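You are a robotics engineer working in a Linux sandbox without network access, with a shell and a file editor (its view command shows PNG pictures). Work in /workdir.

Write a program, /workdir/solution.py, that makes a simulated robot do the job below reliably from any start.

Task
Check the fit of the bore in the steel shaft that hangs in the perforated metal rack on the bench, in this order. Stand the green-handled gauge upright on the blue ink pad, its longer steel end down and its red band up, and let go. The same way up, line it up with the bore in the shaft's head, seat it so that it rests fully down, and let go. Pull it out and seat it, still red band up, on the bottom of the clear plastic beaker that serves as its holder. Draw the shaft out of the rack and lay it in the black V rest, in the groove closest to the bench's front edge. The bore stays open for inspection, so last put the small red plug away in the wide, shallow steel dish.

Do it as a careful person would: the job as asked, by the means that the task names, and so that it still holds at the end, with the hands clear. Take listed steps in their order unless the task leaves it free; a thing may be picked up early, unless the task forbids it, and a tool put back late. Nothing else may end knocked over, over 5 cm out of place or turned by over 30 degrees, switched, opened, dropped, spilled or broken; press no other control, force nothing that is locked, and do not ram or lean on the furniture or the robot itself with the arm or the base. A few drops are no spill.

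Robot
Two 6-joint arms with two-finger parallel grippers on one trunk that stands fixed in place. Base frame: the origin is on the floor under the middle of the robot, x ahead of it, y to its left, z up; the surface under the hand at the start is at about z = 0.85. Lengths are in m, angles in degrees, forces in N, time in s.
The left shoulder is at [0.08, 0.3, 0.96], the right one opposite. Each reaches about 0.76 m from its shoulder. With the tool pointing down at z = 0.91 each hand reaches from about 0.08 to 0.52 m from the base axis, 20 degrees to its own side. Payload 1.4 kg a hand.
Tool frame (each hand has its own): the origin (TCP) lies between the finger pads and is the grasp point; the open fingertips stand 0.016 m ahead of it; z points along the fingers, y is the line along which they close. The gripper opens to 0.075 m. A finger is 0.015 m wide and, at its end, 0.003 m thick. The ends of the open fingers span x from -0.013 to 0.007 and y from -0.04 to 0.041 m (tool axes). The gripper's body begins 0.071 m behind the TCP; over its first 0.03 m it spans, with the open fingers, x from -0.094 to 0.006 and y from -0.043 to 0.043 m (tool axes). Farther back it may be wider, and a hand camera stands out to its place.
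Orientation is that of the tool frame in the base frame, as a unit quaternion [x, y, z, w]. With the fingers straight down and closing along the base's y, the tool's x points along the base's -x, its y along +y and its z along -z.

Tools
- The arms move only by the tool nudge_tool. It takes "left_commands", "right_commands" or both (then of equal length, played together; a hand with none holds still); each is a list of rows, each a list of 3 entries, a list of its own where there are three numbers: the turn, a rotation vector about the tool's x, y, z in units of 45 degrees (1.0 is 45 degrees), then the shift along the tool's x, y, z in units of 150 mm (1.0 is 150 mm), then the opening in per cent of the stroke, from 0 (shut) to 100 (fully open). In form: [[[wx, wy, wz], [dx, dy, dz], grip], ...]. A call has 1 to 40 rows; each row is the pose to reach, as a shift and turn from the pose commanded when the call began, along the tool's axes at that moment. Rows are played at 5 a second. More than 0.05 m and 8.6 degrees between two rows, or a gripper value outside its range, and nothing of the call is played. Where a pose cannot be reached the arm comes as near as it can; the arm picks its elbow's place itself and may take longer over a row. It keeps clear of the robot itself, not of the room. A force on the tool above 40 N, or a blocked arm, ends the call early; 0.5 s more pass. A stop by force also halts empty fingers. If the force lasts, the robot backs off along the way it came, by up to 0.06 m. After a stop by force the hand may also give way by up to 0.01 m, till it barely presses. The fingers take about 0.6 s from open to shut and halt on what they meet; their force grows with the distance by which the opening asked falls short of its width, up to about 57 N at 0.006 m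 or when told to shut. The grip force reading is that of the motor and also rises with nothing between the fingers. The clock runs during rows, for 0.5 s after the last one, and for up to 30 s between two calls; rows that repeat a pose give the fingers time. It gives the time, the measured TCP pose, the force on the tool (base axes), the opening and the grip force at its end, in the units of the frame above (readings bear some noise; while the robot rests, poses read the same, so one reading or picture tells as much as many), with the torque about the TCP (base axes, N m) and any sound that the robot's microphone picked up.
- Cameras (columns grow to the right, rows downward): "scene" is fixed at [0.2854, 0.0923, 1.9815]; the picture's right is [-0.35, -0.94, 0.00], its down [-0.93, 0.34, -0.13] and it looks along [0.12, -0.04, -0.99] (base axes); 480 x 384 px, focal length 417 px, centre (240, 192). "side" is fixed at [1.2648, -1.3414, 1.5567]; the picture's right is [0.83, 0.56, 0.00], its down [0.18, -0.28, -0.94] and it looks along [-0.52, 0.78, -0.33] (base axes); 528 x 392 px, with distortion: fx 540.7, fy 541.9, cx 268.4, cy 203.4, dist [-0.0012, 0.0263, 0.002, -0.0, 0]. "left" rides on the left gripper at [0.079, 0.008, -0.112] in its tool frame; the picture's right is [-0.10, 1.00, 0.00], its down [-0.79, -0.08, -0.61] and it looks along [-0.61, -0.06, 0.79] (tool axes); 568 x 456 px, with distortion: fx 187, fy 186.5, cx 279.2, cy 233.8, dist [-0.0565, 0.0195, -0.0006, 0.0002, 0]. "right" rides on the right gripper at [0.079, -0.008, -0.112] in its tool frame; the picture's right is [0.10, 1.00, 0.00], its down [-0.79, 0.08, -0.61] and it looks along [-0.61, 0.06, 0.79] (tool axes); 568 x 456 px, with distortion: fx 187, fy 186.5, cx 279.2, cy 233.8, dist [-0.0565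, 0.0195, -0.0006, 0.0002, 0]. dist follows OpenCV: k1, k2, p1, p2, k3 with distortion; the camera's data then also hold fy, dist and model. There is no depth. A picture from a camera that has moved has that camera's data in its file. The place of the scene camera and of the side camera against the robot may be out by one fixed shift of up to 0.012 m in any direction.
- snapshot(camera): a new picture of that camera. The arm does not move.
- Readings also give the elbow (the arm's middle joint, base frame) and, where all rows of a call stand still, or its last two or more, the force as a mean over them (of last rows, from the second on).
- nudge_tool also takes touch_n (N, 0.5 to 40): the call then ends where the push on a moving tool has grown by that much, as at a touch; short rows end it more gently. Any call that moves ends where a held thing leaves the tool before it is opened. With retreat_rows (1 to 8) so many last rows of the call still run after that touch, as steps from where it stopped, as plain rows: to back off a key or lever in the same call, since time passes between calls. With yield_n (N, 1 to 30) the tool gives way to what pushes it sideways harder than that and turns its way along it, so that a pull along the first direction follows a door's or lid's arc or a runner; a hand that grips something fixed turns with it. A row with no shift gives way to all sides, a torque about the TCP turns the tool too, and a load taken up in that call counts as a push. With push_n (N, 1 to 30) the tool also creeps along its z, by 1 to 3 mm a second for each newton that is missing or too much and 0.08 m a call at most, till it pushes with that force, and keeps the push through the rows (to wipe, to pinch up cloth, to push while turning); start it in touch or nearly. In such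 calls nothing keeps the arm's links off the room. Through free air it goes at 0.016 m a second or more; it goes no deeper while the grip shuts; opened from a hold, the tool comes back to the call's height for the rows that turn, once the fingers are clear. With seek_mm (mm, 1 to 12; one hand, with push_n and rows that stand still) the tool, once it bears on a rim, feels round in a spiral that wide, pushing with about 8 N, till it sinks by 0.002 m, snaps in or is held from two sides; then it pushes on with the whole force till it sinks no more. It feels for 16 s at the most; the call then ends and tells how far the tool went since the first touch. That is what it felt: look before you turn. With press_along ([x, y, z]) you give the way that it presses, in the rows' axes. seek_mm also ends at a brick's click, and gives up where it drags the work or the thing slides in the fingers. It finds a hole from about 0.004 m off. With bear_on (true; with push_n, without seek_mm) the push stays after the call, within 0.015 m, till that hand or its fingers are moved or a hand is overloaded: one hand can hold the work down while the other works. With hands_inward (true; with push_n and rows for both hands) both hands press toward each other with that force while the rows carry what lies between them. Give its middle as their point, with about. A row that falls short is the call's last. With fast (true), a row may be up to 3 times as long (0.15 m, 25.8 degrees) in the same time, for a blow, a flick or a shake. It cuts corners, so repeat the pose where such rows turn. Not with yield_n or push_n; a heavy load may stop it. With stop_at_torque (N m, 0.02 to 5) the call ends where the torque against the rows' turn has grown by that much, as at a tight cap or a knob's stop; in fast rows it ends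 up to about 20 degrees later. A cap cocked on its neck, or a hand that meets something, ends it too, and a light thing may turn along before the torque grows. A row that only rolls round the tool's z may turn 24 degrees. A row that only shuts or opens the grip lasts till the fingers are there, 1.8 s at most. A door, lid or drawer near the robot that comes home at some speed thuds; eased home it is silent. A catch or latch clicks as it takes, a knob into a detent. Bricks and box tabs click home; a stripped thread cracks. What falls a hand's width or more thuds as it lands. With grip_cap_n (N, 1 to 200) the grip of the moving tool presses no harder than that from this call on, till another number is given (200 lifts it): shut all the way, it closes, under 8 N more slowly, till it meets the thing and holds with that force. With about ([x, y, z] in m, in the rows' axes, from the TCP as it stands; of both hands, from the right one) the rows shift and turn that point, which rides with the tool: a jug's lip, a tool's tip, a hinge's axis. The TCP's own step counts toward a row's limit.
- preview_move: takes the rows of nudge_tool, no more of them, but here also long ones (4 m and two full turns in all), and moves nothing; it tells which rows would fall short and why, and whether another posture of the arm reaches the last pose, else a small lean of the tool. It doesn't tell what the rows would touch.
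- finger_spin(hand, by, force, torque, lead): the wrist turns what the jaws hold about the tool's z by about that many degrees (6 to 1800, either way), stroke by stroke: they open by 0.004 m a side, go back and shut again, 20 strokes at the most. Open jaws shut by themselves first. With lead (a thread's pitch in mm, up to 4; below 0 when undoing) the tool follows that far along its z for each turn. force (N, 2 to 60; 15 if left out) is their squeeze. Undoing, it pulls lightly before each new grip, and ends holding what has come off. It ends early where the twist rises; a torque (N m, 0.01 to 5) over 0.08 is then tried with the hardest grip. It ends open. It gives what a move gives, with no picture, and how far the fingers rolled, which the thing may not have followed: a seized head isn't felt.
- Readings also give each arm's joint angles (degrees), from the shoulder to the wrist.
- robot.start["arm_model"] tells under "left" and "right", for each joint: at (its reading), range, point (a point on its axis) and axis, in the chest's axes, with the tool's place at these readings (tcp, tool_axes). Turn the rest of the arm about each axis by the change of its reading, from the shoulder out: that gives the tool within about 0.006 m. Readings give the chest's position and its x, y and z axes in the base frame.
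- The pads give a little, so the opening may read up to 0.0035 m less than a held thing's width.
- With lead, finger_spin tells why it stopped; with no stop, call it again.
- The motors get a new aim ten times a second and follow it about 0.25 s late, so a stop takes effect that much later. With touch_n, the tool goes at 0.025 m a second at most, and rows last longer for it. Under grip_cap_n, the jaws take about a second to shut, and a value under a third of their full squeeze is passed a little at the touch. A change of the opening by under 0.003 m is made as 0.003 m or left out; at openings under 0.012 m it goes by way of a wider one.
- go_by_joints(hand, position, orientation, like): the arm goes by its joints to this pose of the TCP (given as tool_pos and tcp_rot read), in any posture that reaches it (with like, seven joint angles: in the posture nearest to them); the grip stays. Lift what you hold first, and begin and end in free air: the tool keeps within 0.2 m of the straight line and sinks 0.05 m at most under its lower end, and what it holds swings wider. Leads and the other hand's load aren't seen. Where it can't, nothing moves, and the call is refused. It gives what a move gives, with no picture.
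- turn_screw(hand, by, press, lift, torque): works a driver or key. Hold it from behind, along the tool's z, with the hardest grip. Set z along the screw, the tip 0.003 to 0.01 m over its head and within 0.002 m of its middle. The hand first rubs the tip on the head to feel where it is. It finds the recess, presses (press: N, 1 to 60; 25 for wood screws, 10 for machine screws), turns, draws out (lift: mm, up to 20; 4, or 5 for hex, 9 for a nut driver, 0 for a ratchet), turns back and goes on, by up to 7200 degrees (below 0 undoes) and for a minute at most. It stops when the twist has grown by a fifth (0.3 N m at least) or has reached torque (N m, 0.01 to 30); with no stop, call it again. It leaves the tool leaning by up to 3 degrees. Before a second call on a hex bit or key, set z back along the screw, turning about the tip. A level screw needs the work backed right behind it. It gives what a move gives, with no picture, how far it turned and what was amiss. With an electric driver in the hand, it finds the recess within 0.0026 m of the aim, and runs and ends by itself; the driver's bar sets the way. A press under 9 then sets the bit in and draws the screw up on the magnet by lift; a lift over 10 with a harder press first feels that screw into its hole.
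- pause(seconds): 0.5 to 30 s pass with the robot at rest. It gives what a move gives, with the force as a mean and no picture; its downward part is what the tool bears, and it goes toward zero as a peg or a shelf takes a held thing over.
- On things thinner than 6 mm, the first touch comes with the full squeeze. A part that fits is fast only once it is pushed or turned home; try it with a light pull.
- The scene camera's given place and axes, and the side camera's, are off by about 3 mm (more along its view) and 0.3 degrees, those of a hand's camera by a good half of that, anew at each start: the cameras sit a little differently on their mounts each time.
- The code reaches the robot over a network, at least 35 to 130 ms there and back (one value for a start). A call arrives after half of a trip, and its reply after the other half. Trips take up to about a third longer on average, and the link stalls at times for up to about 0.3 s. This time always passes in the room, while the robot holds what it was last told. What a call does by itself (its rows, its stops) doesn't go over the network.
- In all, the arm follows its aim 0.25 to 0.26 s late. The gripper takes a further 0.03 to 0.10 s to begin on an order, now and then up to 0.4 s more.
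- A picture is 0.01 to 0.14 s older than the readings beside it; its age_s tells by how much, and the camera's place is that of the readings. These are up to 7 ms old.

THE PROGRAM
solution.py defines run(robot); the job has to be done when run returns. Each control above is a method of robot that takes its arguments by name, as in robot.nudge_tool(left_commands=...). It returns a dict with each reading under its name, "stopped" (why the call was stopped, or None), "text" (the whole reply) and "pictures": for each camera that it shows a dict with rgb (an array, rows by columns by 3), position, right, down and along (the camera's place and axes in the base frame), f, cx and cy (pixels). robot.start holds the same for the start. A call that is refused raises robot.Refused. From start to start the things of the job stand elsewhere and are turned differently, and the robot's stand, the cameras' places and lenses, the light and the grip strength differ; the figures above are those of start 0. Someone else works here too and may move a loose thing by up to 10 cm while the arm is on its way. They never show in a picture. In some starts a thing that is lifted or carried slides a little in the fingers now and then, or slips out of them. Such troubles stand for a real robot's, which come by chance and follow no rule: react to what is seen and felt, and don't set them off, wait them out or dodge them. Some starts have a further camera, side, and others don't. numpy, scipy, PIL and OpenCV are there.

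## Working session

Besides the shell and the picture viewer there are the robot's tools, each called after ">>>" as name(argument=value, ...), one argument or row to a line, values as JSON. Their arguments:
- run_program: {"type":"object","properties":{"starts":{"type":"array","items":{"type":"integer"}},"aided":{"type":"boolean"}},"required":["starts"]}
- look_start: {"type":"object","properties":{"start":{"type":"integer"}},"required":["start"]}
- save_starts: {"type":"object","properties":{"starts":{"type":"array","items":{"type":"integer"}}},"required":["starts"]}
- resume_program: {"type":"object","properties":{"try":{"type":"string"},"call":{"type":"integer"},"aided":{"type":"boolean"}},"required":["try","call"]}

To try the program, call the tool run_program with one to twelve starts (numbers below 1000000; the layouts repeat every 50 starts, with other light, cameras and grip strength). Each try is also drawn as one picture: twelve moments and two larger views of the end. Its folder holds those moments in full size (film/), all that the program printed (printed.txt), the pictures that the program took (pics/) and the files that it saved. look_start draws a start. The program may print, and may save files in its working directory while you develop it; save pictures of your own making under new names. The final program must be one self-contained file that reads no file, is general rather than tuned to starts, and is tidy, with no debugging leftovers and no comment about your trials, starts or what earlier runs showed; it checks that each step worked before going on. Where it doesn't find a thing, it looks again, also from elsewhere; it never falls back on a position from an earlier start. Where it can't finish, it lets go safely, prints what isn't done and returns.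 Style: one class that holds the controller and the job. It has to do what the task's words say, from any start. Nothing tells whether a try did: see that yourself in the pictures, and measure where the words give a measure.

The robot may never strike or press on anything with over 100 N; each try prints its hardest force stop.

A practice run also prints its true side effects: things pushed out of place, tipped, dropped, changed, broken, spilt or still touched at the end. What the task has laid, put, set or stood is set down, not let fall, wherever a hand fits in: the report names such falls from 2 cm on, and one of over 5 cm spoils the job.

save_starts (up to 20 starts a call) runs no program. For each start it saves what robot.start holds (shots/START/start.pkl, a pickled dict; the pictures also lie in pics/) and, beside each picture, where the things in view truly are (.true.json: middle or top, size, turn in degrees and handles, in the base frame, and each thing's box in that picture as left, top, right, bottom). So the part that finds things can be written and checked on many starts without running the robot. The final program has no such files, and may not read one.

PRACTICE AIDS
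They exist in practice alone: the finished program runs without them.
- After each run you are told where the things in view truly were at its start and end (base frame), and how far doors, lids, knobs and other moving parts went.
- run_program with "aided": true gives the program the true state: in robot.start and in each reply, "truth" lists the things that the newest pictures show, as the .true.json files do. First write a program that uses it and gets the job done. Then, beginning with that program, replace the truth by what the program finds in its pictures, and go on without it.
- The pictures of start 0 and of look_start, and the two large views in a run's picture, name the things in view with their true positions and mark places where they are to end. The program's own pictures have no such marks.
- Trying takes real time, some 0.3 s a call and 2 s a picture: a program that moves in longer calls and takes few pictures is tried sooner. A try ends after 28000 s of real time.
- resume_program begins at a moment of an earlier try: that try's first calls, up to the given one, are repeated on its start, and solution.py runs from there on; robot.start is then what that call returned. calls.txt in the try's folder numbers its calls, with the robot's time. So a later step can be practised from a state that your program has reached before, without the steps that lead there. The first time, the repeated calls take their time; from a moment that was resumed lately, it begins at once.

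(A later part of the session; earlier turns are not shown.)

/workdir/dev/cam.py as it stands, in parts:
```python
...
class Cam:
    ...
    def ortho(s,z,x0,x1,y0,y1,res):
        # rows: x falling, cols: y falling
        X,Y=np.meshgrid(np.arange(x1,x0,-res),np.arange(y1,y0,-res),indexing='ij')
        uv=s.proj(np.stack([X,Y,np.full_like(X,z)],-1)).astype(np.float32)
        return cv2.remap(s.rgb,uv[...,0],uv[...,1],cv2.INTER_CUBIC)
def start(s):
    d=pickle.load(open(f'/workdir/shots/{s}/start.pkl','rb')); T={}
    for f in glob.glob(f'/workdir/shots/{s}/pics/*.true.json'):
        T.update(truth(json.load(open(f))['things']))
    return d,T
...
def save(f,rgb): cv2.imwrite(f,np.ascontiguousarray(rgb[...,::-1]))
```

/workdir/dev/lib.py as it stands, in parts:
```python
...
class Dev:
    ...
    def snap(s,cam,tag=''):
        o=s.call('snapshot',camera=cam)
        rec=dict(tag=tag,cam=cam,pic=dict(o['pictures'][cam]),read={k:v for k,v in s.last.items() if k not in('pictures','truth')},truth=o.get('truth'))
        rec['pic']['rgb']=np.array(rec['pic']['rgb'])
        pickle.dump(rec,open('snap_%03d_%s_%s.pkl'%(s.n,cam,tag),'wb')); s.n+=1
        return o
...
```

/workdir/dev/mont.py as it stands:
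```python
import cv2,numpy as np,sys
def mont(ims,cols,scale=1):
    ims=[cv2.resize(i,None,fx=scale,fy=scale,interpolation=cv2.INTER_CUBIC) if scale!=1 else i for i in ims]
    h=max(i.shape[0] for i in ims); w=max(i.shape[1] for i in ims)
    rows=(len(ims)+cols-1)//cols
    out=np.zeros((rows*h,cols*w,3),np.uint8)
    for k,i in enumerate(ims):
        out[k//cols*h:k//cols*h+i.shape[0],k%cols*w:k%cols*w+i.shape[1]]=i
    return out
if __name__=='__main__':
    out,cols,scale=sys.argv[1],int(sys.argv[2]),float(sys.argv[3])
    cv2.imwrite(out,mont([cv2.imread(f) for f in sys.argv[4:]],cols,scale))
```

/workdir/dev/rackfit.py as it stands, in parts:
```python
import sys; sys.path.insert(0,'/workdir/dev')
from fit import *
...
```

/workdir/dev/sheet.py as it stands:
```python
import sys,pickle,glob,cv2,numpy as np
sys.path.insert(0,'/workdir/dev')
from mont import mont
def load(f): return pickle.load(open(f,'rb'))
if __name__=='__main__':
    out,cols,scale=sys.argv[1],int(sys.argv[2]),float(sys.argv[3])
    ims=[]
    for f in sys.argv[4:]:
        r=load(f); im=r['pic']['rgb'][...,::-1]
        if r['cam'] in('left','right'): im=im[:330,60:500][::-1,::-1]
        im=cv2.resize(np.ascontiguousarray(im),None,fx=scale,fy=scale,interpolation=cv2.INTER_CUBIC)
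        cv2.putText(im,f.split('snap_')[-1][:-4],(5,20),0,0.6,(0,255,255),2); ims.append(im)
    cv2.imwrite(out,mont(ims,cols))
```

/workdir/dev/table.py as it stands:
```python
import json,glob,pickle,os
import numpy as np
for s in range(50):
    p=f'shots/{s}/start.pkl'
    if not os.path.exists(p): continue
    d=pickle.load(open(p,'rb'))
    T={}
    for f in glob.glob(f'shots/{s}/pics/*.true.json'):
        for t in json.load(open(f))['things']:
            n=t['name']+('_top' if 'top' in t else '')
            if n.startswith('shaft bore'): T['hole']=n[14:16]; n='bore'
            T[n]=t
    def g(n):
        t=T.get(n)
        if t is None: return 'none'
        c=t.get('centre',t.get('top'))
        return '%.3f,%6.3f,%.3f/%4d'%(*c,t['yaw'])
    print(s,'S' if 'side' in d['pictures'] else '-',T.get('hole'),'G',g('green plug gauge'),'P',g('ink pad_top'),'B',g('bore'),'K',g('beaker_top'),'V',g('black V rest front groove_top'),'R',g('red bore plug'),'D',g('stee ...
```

View /workdir/start0/pics/000_scene.png

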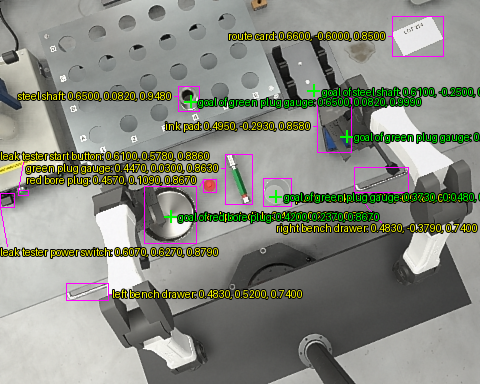

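View /workdir/start0/pics/000_side.png

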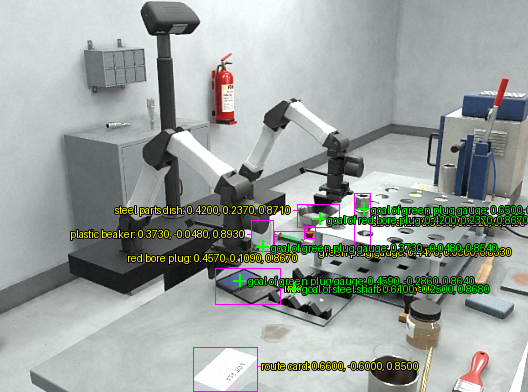

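```bash
cd /workdir; python dev/table.py; cat shots/0/pics/*scene*.true.json | head -c 5000; ls runs/006_start0 runs/005_start0
```

```text
0 S A4 G 0.447, 0.030,0.863/ -90 P 0.459,-0.286,0.864/-101 B 0.650, 0.082,0.999/ -90 K 0.373,-0.048,0.854/ -59 V 0.610,-0.250,0.868/ -90 R 0.457, 0.109,0.867/ 150 D 0.420, 0.237,0.871/ 101
1 S A4 G 0.447,-0.020,0.863/ -90 P 0.501,-0.293,0.864/ 145 B 0.650, 0.032,0.999/ -90 K 0.391,-0.133,0.854/ -51 V 0.610,-0.300,0.868/ -90 R 0.437, 0.055,0.867/ -84 D 0.389, 0.259,0.871/   8
2 S A4 G 0.497,-0.020,0.863/ -90 P 0.491,-0.330,0.864/  43 B 0.700, 0.032,0.999/ -90 K 0.531,-0.128,0.854/ 135 V 0.660,-0.300,0.868/ -90 R 0.500, 0.069,0.867/-139 D 0.576, 0.286,0.871/ 115
3 S A4 G 0.447,-0.070,0.863/ -90 P 0.377,-0.420,0.864/ -74 B 0.650,-0.018,0.999/ -90 K 0.352,-0.235,0.854/ 178 V 0.610,-0.350,0.868/ -90 R 0.432, 0.012,0.867/ 112 D 0.399, 0.203,0.871/  21
4 S A4 G 0.447,-0.020,0.863/ -90 P 0.469,-0.275,0.864/ 135 B 0.650, 0.032,0.999/ -90 K 0.384,-0.114,0.854/ -48 V 0.610,-0.300,0.868/ -90 R 0.554, 0.176,0.867/  24 D 0.396, 0.286,0.871/-139
5 S A4 G 0.447,-0.070,0.863/ -90 P 0.419,-0.377,0.864/ 105 B 0.650,-0.018,0.999/ -90 K 0.526,-0.230,0.854/  -2 V 0.610,-0.350,0.868/ -90 R 0.561, 0.064,0.867/  39 D 0.385, 0.083,0.871/ -82
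6 S A4 G 0.497,-0.020,0.863/ -90 P 0.551,-0.343,0.864/  99 B 0.700, 0.032,0.999/ -90 K 0.569,-0.164,0.854/  56 V 0.660,-0.300,0.868/ -90 R 0.614, 0.115,0.867/ -73 D 0.564, 0.322,0.871/ -79
7 S A4 G 0.447,-0.020,0.863/ -90 P 0.420,-0.348,0.864/  62 B 0.650, 0.032,0.999/ -90 K 0.541,-0.097,0.854/-102 V 0.610,-0.300,0.868/ -90 R 0.435, 0.042,0.867/ -77 D 0.458, 0.273,0.871/ 106
8 S A4 G 0.447,-0.070,0.863/ -90 P 0.523,-0.425,0.864/  92 B 0.650,-0.018,0.999/ -90 K 0.528,-0.217,0.854/-159 V 0.610,-0.350,0.868/ -90 R 0.501, 0.061,0.867/-165 D 0.389, 0.256,0.871/ -17
9 S A4 G 0.447,-0.020,0.863/ -90 P 0.443,-0.251,0.864/ 163 B 0.650, 0.032,0.999/ -90 K 0.534,-0.093,0.854/  13 V 0.610,-0.300,0.868/ -90 R 0.402, 0.082,0.867/-136 D 0.482, 0.347,0.871/  91
10 S A4 G 0.447,-0.020,0.863/ -90 P 0.503,-0.211,0.864/ 123 B 0.650, 0.032,0.999/ -90 K 0.519,-0.092,0.854/ -87 V 0.610,-0.300,0.868/ -90 R 0.535, 0.208,0.867/ -68 D 0.379, 0.142,0.871/   3
11 S A4 G 0.447,-0.070,0.863/ -90 P 0.454,-0.319,0.864/  98 B 0.650,-0.018,0.999/ -90 K 0.442,-0.167,0.854/  21 V 0.610,-0.350,0.868/ -90 R 0.560, 0.048,0.867/  31 D 0.418, 0.044,0.871/ 175
12 S A4 G 0.497,-0.070,0.863/ -90 P 0.568,-0.358,0.864/ 132 B 0.700,-0.018,0.999/ -90 K 0.572,-0.168,0.854/ -77 V 0.660,-0.350,0.868/ -90 R 0.516,-0.013,0.867/ 128 D 0.521, 0.257,0.871/   0
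13 S A4 G 0.497,-0.020,0.863/ -90 P 0.499,-0.379,0.864/ -43 B 0.700, 0.032,0.999/ -90 K 0.406,-0.129,0.854/  -2 V 0.660,-0.300,0.868/ -90 R 0.616, 0.018,0.867/-155 D 0.489, 0.202,0.871/  40
14 S A4 G 0.497, 0.030,0.863/ -90 P 0.509,-0.335,0.864/ -22 B 0.700, 0.082,0.999/ -90 K 0.553,-0.072,0.854/-128 V 0.660,-0.250,0.868/ -90 R 0.482, 0.082,0.867/   6 D 0.554, 0.349,0.871/ 151
15 S A4 G 0.497,-0.070,0.863/ -90 P 0.560,-0.501,0.864/   2 B 0.700,-0.018,0.999/ -90 K 0.442,-0.310,0.854/ 128 V 0.660,-0.350,0.868/ -90 R 0.622, 0.044,0.867/  81 D 0.488, 0.247,0.871/  12
16 S A4 G 0.447, 0.080,0.863/ -90 P 0.427,-0.293,0.864/ -74 B 0.650, 0.132,0.999/ -90 K 0.481,-0.014,0.854/ -92 V 0.610,-0.200,0.868/ -90 R 0.465, 0.253,0.867/  34 D 0.416, 0.403,0.871/-101
17 S A4 G 0.497, 0.030,0.863/ -90 P 0.482,-0.375,0.864/ -13 B 0.700, 0.082,0.999/ -90 K 0.484,-0.103,0.854/ -59 V 0.660,-0.250,0.868/ -90 R 0.629, 0.194,0.867/   6 D 0.478, 0.395,0.871/  -4
18 S A4 G 0.397,-0.070,0.863/ -90 P 0.372,-0.449,0.864/  41 B 0.600,-0.018,0.999/ -90 K 0.351,-0.248,0.854/ -32 V 0.560,-0.350,0.868/ -90 R 0.507,-0.037,0.867/ -87 D 0.457, 0.176,0.871/   2
19 S A4 G 0.447, 0.080,0.863/ -90 P 0.359,-0.228,0.864/ -56 B 0.650, 0.132,0.999/ -90 K 0.553,-0.060,0.854/  74 V 0.610,-0.200,0.868/ -90 R 0.394, 0.130,0.867/ 157 D 0.419, 0.334,0.871/  78
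20 S A4 G 0.447, 0.030,0.863/ -90 P 0.422,-0.285,0.864/-143 B 0.650, 0.082,0.999/ -90 K 0.400,-0.133,0.854/ -97 V 0.610,-0.250,0.868/ -90 R 0.542, 0.254,0.867/-118 D 0.397, 0.381,0.871/ -76
21 S A4 G 0.397,-0.020,0.863/ -90 P 0.396,-0.201,0.864/  94 B 0.600, 0.032,0.999/ -90 K 0.511,-0.166,0.854/ -31 V 0.560,-0.300,0.868/ -90 R 0.412, 0.030,0.867/-166 D 0.439, 0.178,0.871/ 177
22 S A4 G 0.447,-0.020,0.863/ -90 P 0.502,-0.410,0.864/  71 B 0.650, 0.032,0.999/ -90 K 0.398,-0.127,0.854/-127 V 0.610,-0.300,0.868/ -90 R 0.490,-0.064,0.867/  93 D 0.472, 0.335,0.871/-149
23 S A4 G 0.447,-0.070,0.863/ -90 P 0.393,-0.398,0.864/ -56 B 0.650,-0.018,0.999/ -90 K 0.443,-0.230,0.854/  14 V 0.610,-0.350,0.868/ -90 R 0.558, 0.023,0.867/ -70 D 0.450, 0.224,0.871/-175
24 S A4 G 0.447,-0.020,0.863/ -90 P 0.430,-0.349,0.864/-132 B 0.650, 0.032,0.999/ -90 K 0.466,-0.134,0.854/ 153 V 0.610,-0.300,0.868/ -90 R 0.551, 0.069,0.867/  -1 D 0.390, 0.099,0.871/  -2
25 S A4 G 0.497,-0.020,0.863/ -90 P 0.461,-0.436,0.864/ -53 B 0.700, 0.032,0.999/ -90 K 0.465,-0.120,0.854/ -52 V 0.660,-0.300,0.868/ -90 R 0.467, 0.061,0.867/   0 D 0.553, 0.205,0.871/-124
26 S A4 G 0.497, 0.030,0.863/ -90 P 0.522,-0.296,0.864/  53 B 0.700, 0.082,0.999/ -90 K 0.419,-0.114,0.854/-149 V 0.660,-0.250,0.868/ -90 R 0.528, 0.141,0.867/ 106 D 0.450, 0.258,0.871/   0
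27 S A4 G 0.447,-0.020,0.863/ -90 P 0.498,-0.372,0.864/-163 B 0.650, 0.032,0.999/ -90 K 0.391,-0.149,0.854/ 108 V 0.610,-0.300,0.868/ -90 R 0.455, 0.038,0.867/ -66 D 0.455, 0.291,0.871/ -49
28 S A4 G 0.447, 0.030,0.863/ -90 P 0.378,-0.260,0.864/  11 B 0.650, 0.082,0.999/ -90 K 0.530,-0.251,0.854/-144 V 0.610,-0.250,0.868/ -90 R 0.560, 0.088,0.867/  85 D 0.443, 0.400,0.871/ 152
29 S A4 G 0.447,-0.070,0.863/ -90 P 0.388,-0.471,0.864/ -47 B 0.650,-0.018,0.999/ -90 K 0.472,-0.232,0.854/ 118 V 0.610,-0.350,0.868/ -90 R 0.385, 0.033,0.867/-131 D 0.407, 0.289,0.871/ 170
30 S A4 G 0.447, 0.030,0.863/ -90 P 0.456,-0.286,0.864/  40 B 0.650, 0.082,0.999/ -90 K 0.406,-0.106,0.854/ 130 V 0.610,-0.250,0.868/ -90 R 0.396, 0.090,0.867/ 156 D 0.498, 0.247,0.871/-180
31 S A4 G 0.497, 0.030,0.863/ -90 P 0.495,-0.281,0.864/  -3 B 0.700, 0.082,0.999/ -90 K 0.552,-0.058,0.854/-169 V 0.660,-0.250,0.868/ -90 R 0.450, 0.116,0.867/ -66 D 0.461, 0.361,0.871/ -25
32 S A4 G 0.447,-0.020,0.863/ -90 P 0.502,-0.381,0.864/ 139 B 0.650, 0.032,0.999/ -90 K 0.358,-0.142,0.854/-114 V 0.610,-0.300,0.868/ -90 R 0.474, 0.036,0.867/-124 D 0.460, 0.194,0.871/ -14
33 S A4 G 0.447, 0.030,0.863/ -90 P 0.408,-0.255,0.864/ -89 B 0.650, 0.082,0.999/ -90 K 0.366,-0.080,0.854/ 162 V 0.610,-0.250,0.868/ -90 R 0.548, 0.089,0.867/  40 D 0.494, 0.364,0.871/ -68
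34 S A4 G 0.497, 0.030,0.863/ -90 P 0.421,-0.269,0.864/ -23 B 0.700, 0.082,0.999/ -90 K 0.596,-0.110,0.854/ 106 V 0.660,-0.250,0.868/ -90 R 0.451, 0.128,0.867/ -97 D 0.457, 0.278,0.871/ -74
35 S A4 G 0.397,-0.020,0.863/ -90 P 0.425,-0.379,0.864/  -5 B 0.600, 0.032,0.999/ -90 K 0.430,-0.159,0.854/  41 V 0.560,-0.300,0.868/ -90 R 0.376, 0.035,0.867/ -42 D 0.442, 0.294,0.871/  64
36 S A4 G 0.447,-0.070,0.863/ -90 P 0.491,-0.403,0.864/  26 B 0.650,-0.018,0.999/ -90 K 0.476,-0.188,0.854/ -15 V 0.610,-0.350,0.868/ -90 R 0.549, 0.006,0.867/-126 D 0.397, 0.052,0.871/ -89
37 S A4 G 0.497, 0.030,0.863/ -90 P 0.467,-0.374,0.864/  53 B 0.700, 0.082,0.999/ -90 K 0.444,-0.077,0.854/  63 V 0.660,-0.250,0.868/ -90 R 0.555, 0.098,0.867/ 166 D 0.464, 0.386,0.871/ 130
38 S A4 G 0.547,-0.020,0.863/ -90 P 0.466,-0.321,0.864/ 179 B 0.750, 0.032,0.999/ -90 K 0.488,-0.155,0.854/-130 V 0.710,-0.300,0.868/ -90 R 0.649,-0.036,0.867/ 178 D 0.553, 0.253,0.871/ 157
39 S A4 G 0.447, 0.080,0.863/ -90 P 0.448,-0.309,0.864/   4 B 0.650, 0.132,0.999/ -90 K 0.429,-0.113,0.854/ -77 V 0.610,-0.200,0.868/ -90 R 0.559, 0.137,0.867/-117 D 0.438, 0.344,0.871/ 139
40 S A4 G 0.497,-0.020,0.863/ -90 P 0.461,-0.307,0.864/  87 B 0.700, 0.032,0.999/ -90 K 0.570,-0.188,0.854/ 164 V 0.660,-0.300,0.868/ -90 R 0.470, 0.048,0.867/  -8 D 0.572, 0.313,0.871/ -51
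41 S A4 G 0.447,-0.070,0.863/ -90 P 0.494,-0.383,0.864/  87 B 0.650,-0.018,0.999/ -90 K 0.433,-0.219,0.854/   8 V 0.610,-0.350,0.868/ -90 R 0.493, 0.155,0.867/-150 D 0.460, 0.271,0.871/  89
42 S A4 G 0.447,-0.070,0.863/ -90 P 0.498,-0.396,0.864/ 122 B 0.650,-0.018,0.999/ -90 K 0.402,-0.162,0.854/ 109 V 0.610,-0.350,0.868/ -90 R 0.555,-0.035,0.867/ 110 D 0.391, 0.229,0.871/-110
43 S A4 G 0.497, 0.030,0.863/ -90 P 0.511,-0.343,0.864/  56 B 0.700, 0.082,0.999/ -90 K 0.590,-0.177,0.854/ 135 V 0.660,-0.250,0.868/ -90 R 0.452, 0.093,0.867/ 133 D 0.525, 0.341,0.871/ 145
44 S A4 G 0.397,-0.070,0.863/ -90 P 0.418,-0.400,0.864/  84 B 0.600,-0.018,0.999/ -90 K 0.407,-0.179,0.854/  18 V 0.560,-0.350,0.868/ -90 R 0.511,-0.088,0.867/ -53 D 0.368, 0.127,0.871/ -58
45 S A4 G 0.447,-0.020,0.863/ -90 P 0.467,-0.380,0.864/  -3 B 0.650, 0.032,0.999/ -90 K 0.528,-0.135,0.854/  38 V 0.610,-0.300,0.868/ -90 R 0.554, 0.032,0.867/   1 D 0.392, 0.220,0.871/-157
46 S A4 G 0.447, 0.030,0.863/ -90 P 0.484,-0.293,0.864/ 171 B 0.650, 0.082,0.999/ -90 K 0.549,-0.179,0.854/  18 V 0.610,-0.250,0.868/ -90 R 0.474, 0.102,0.867/ 154 D 0.450, 0.356,0.871/ -47
47 S A4 G 0.547,-0.020,0.863/ -90 P 0.448,-0.391,0.864/ -69 B 0.750, 0.032,0.999/ -90 K 0.489,-0.116,0.854/ -68 V 0.710,-0.300,0.868/ -90 R 0.680,-0.071,0.867/ 166 D 0.591, 0.338,0.871/  26
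48 S A4 G 0.447, 0.030,0.863/ -90 P 0.453,-0.278,0.864/  99 B 0.650, 0.082,0.999/ -90 K 0.352,-0.080,0.854/  85 V 0.610,-0.250,0.868/ -90 R 0.502, 0.134,0.867/  68 D 0.458, 0.271,0.871/ -28
49 S A4 G 0.447,-0.020,0.863/ -90 P 0.536,-0.387,0.864/ 106 B 0.650, 0.032,0.999/ -90 K 0.526,-0.113,0.854/ -80 V 0.610,-0.300,0.868/ -90 R 0.573, 0.095,0.867/ 131 D 0.408, 0.177,0.871/  79
{"time_s": 0.0, "things": [{"name": "green plug gauge", "centre": [0.447, 0.03, 0.863], "size": [0.028, 0.027, 0.137], "yaw": -90.0, "tilt": 90, "foot_top_z": [0.85, 0.877], "box": [225, 154, 252, 204]}, {"name": "ink pad", "top": [0.459, -0.286, 0.864], "size": [0.096, 0.058], "yaw": -101.0}, {"name": "shaft bore at A4", "top": [0.65, 0.082, 0.999], "size": [0.028, 0.028], "yaw": -90.0}, {"name": "beaker", "top": [0.373, -0.048, 0.854], "size": [0.041, 0.041], "yaw": -59.0}, {"name": "steel shaft", "centre": [0.65, 0.082, 0.948], "size": [0.047, 0.047, 0.18], "yaw": -16.0, "tilt": 0, "foot_top_z": [0.858, 1.038], "box": [178, 86, 199, 111]}, {"name": "black V rest front groove", "top": [0.61, -0.25, 0.868], "size": [0.19, 0.05], "yaw": -90.0}, {"name": "red bore plug", "centre": [0.457, 0.109, 0.867], "size": [0.034, 0.034, 0.034], "yaw": 150.0, "tilt": 0, "foot_top_z": [0.85, 0.884], "box": [203, 179, 216, 192]}, {"name": "steel parts dish", "centre": [0.42, 0.237, 0.871], "size": [0.15, 0.146, 0.042], "yaw": 101.0, "tilt": 0, "foot_top_z": [0.85, 0.892], "box": [144, 186, 196, 243]}, {"name": "ink pad", "centre": [0.495, -0.293, 0.858], "size": [0.11, 0.144, 0.016], "yaw": -101.0, "tilt": 0, "foot_top_z": [0.85, 0.866], "box": [317, 98, 351, 152]}, {"name": "right bench drawer", "centre": [0.483, -0.379, 0.74], "handles": [[0.304, -0.38, 0.75]], "moves": "slides", "axis": [-1.0, 0.0, 0.0], "now":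 0.0, "shut_open": [0.0, 0.34], "box": [354, 167, 408, 192]}, {"name": "plastic beaker", "centre": [0.373, -0.048, 0.893], "size": [0.068, 0.066, 0.085], "yaw": -59.0, "tilt": 0, "foot_top_z": [0.85, 0.935], "box": [263, 178, 291, 206]}, {"name": "left bench drawer", "centre": [0.483, 0.52, 0.74], "handles": [[0.304, 0.52, 0.75]], "moves": "slides", "axis": [-1.0, 0.0, 0.0], "now": 0.0, "shut_open": [0.0, 0.34], "box": [66, 283, 108, 300]}, {"name": "leak tester start button", "centre": [0.61, 0.578, 0.886], "handles": [[0.606, 0.578, 0.886]], "moves": "slides", "axis": [1.0, 0.0, 0.0], "now": -0.0, "shut_open": [0.0, 0.004], "box": [18, 190, 28, 195]}, {"name": "leak tester power switch", "centre": [0.607, 0.627, 0.879], "handles": [[0.602, 0.627, 0.879]], "moves": "turns", "axis": [1.0, 0.0, 0.0], "pivot": [0.619, 0.627, 0.879], "now": 0.0, "shut_open": [0.0, 90.0], "box": [0, 193, 14, 207]}, {"name": "route card", "centre": [0.66, -0.6, 0.85], "size": [0.127, 0.076, 0.0], "yaw": -86.0, "tilt": 0, "foot_top_z": [0.85, 0.85], "box": [392, 16, 443, 56]}]}runs/005_start0:
calls.txt
film
film.png
pics
printed.txt
snap_000_scene_up.pkl
snap_001_right_pad.pkl
snap_002_right_vrest.pkl
snap_003_right_vrest2.pkl
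snap_004_right_beaker.pkl
snap_005_right_gauge.pkl
snap_006_right_gauge2.pkl
snap_007_right_shaft.pkl
snap_008_right_shaft2.pkl
snap_009_right_shaft3.pkl
snap_010_right_shaft4.pkl
snap_011_side_s.pkl
snap_012_scene_s.pkl
snap_013_left_plug.pkl
snap_014_left_plug2.pkl
solution.py

runs/006_start0:
calls.txt
film
film.png
pics
printed.txt
snap_000_left_gauge.pkl
snap_001_left_gauge2.pkl
snap_002_left_gauge3.pkl
snap_003_left_plug.pkl
snap_004_left_plug2.pkl
snap_005_left_shaft.pkl
snap_006_left_shaft2.pkl
snap_007_left_shaft3.pkl
snap_008_left_shaft4.pkl
snap_009_left_shaft5.pkl
snap_010_left_shaft6.pkl
snap_011_side_s.pkl
snap_012_scene_s.pkl
snap_013_right_v.pkl
snap_014_right_v2.pkl
solution.py
```

```bash
cd /workdir; python dev/sheet.py v/a.png 3 1.3 runs/005_start0/snap_00[1-9]*right*.pkl; python dev/sheet.py v/b.png 3 1.3 runs/006_start0/snap_00[0-9]*left*.pkl
```

```text
(no output)
```

View /workdir/v/a.png

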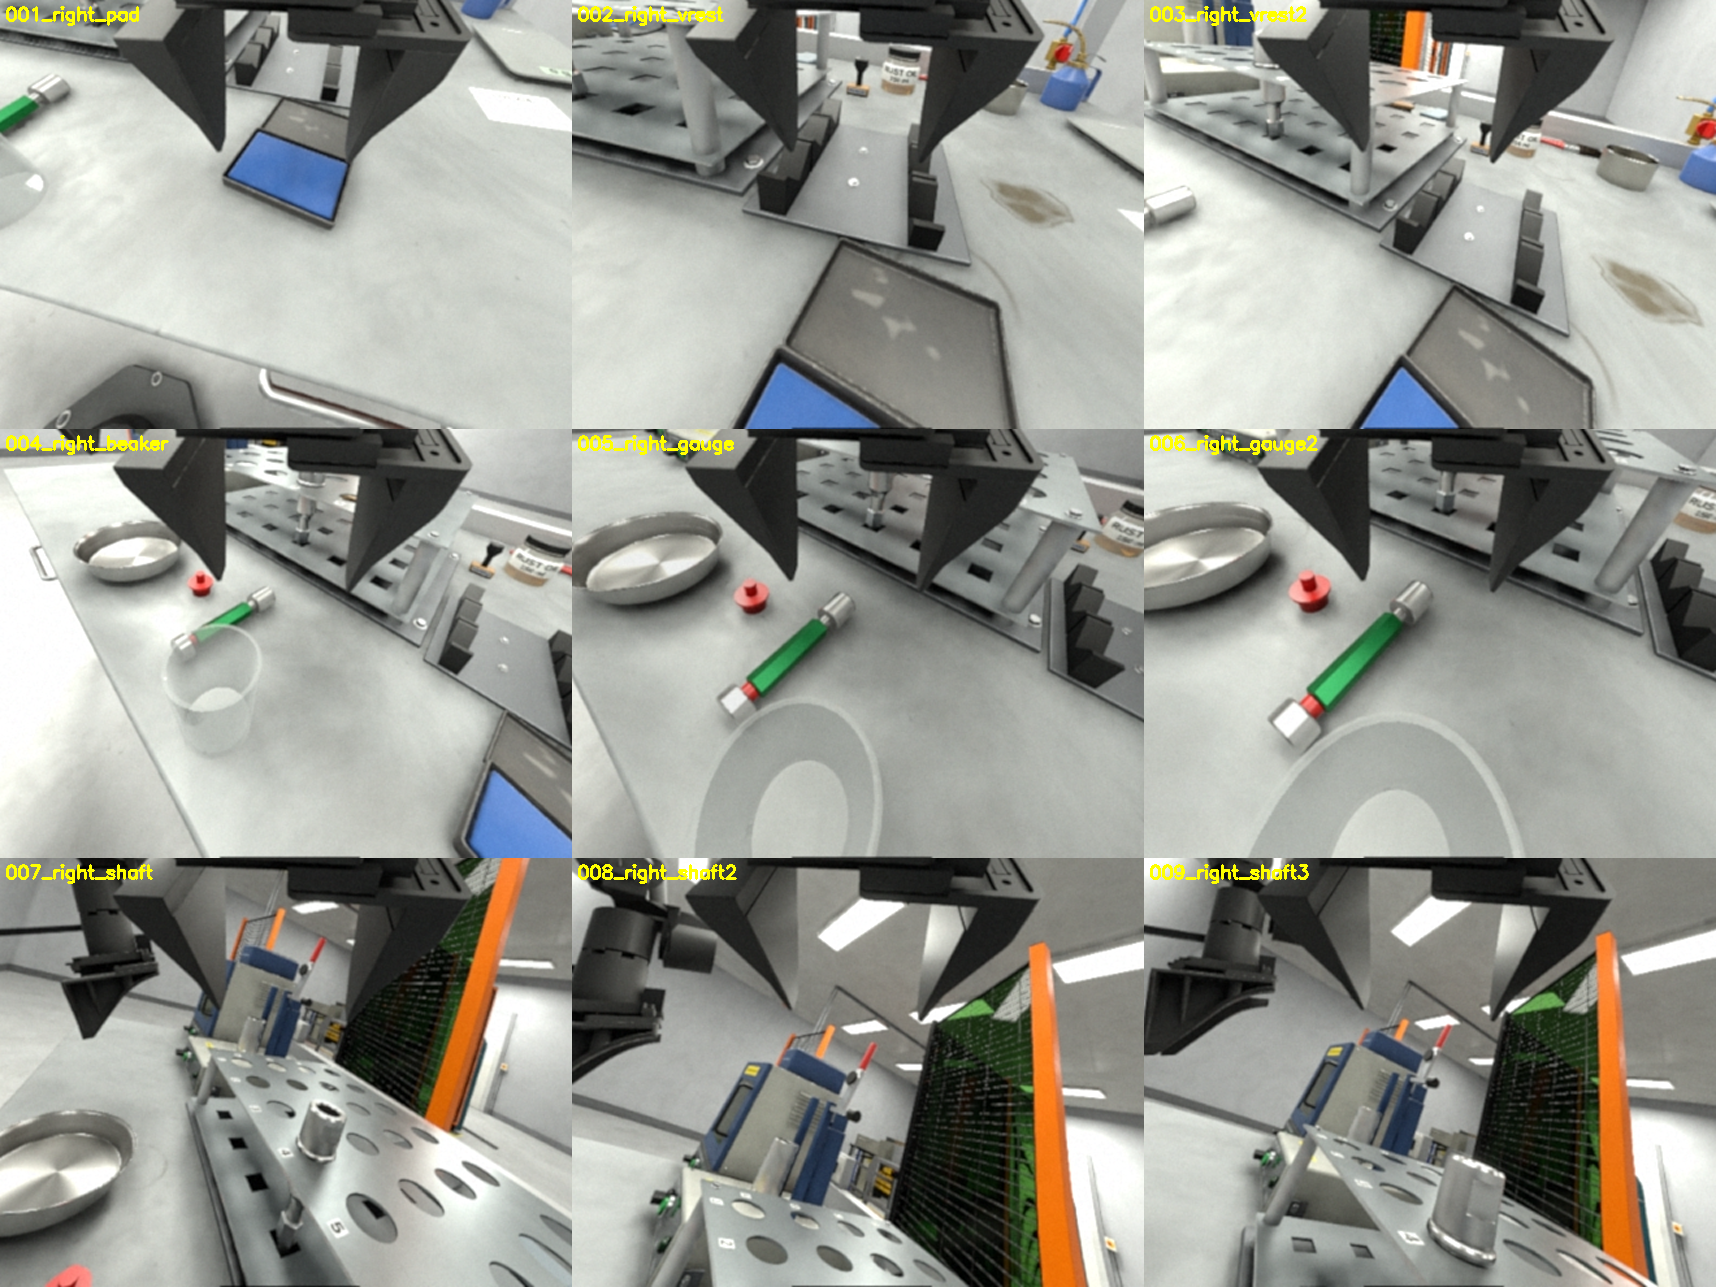

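View /workdir/v/b.png

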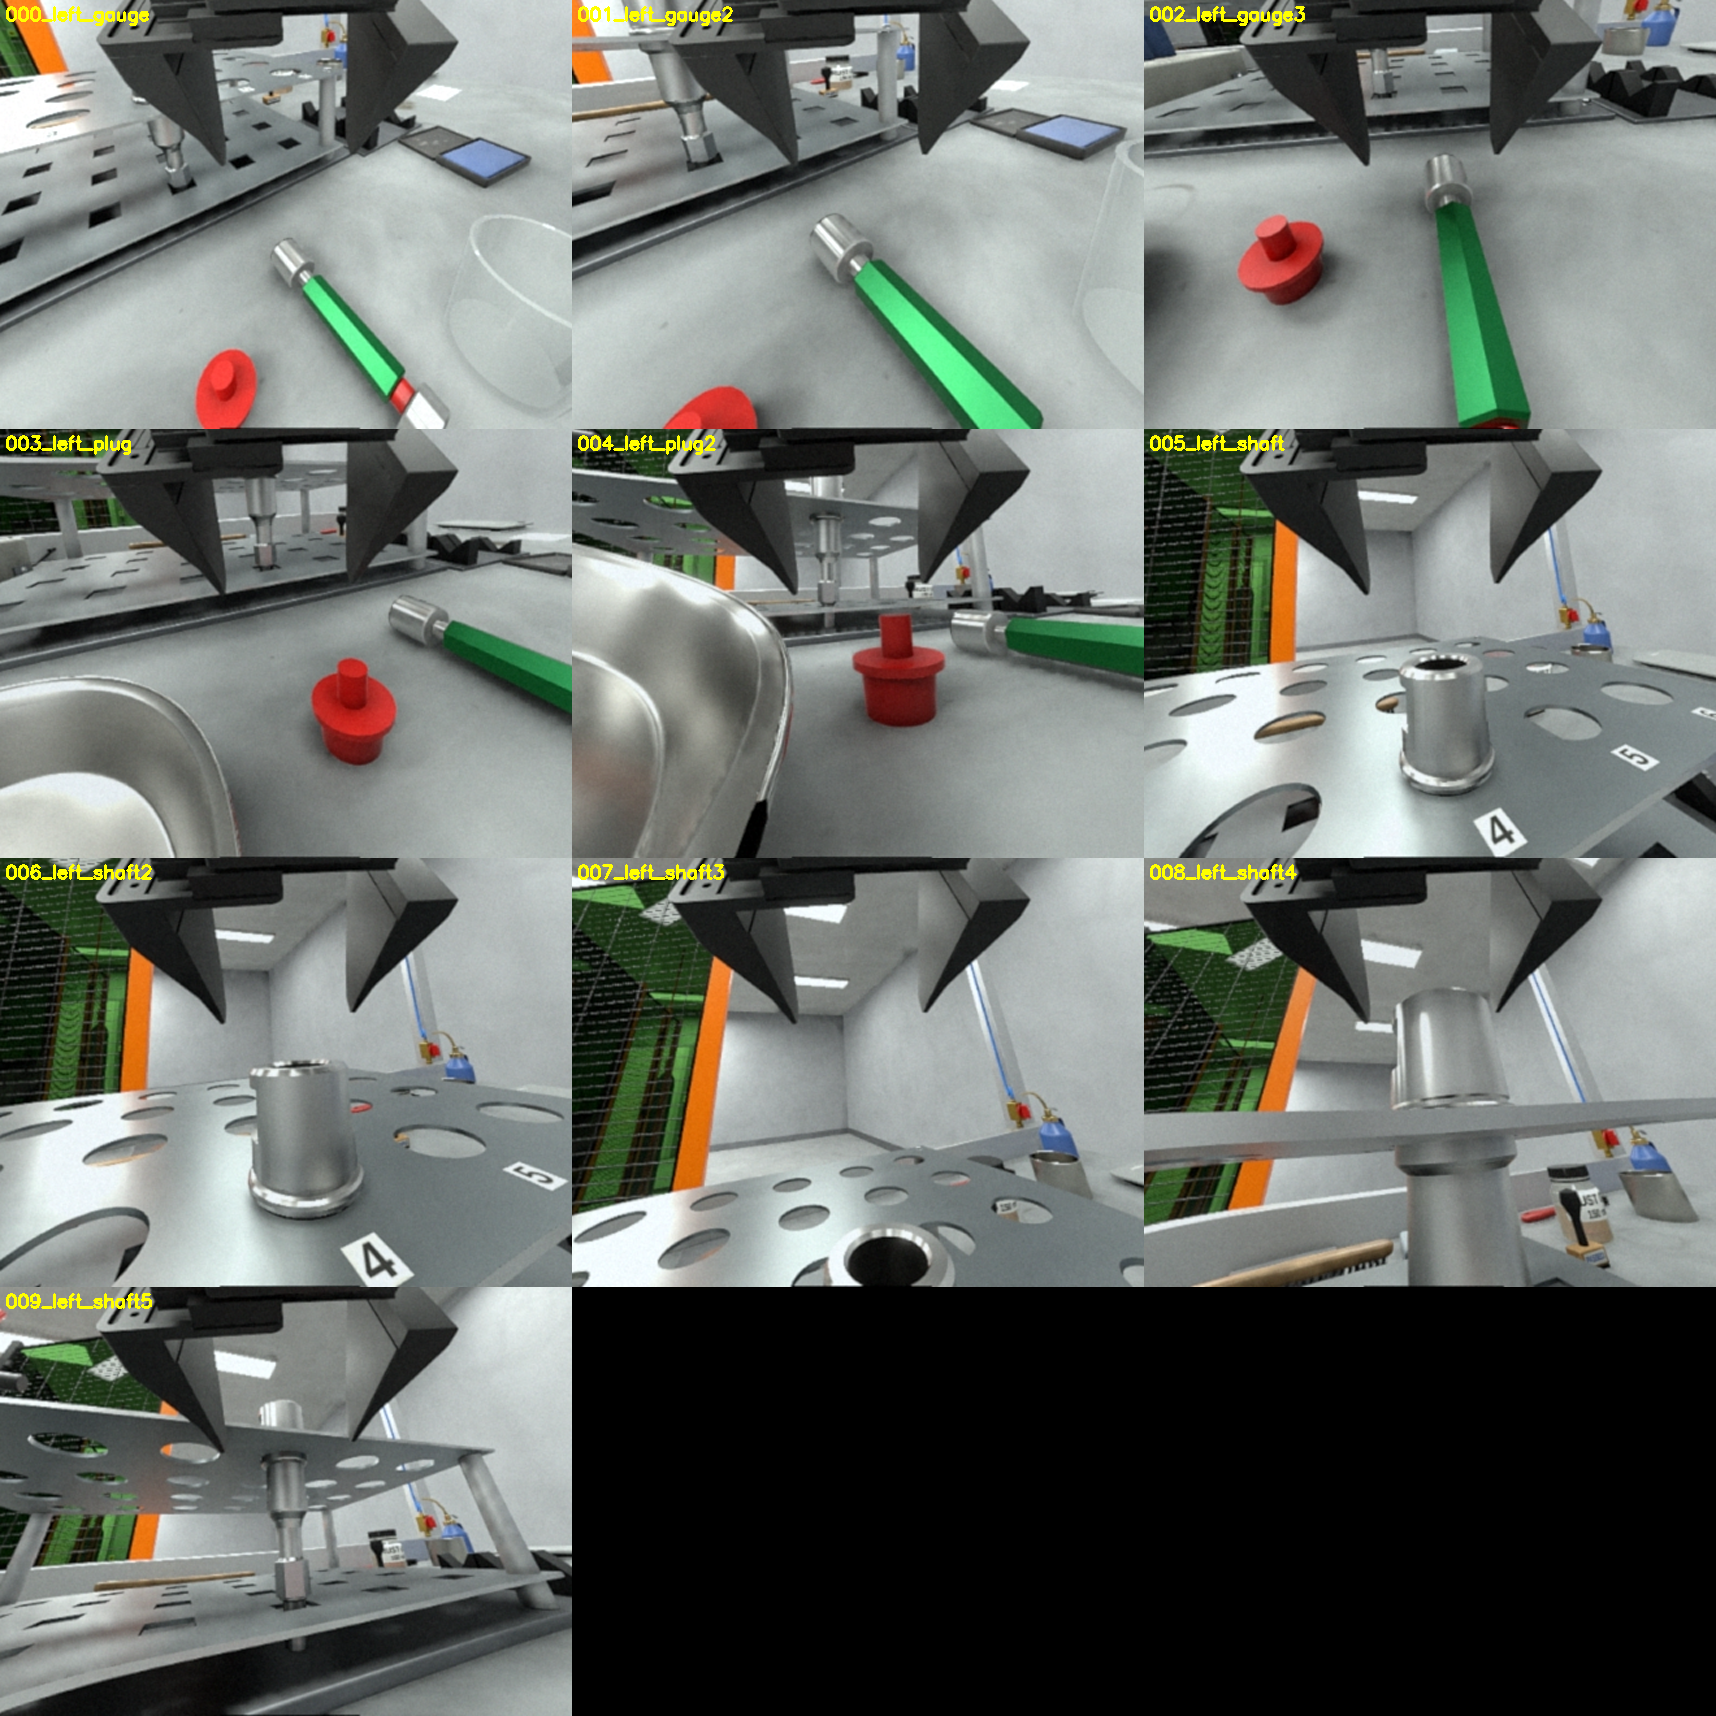

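```bash
cd /workdir; cat > /tmp/o.py <<'E'
import sys; sys.path.insert(0,'/workdir/dev')
from cam import *
from mont import mont
ims=[]
for s in [3,12,15,16,18,21,29,38,44,47,34,19]:
    d,T=start(s); c=Cam(d['pictures']['scene']); im=c.ortho(0.85,0.2,1.05,-0.8,0.75,0.0028)
    for y in (-0.6,-0.3,0,0.3,0.6): im[::5,int((0.75-y)/0.0028)]=(255,255,0)
    for x in (0.3,0.6,0.9): im[int((1.05-x)/0.0028),::5]=(255,255,0)
    cv2.putText(im,str(s),(5,20),0,0.7,(255,0,255),2); ims.append(im)
save('v/a.png',mont(ims,3))
E
python /tmp/o.py
```

```text
(no output)
```

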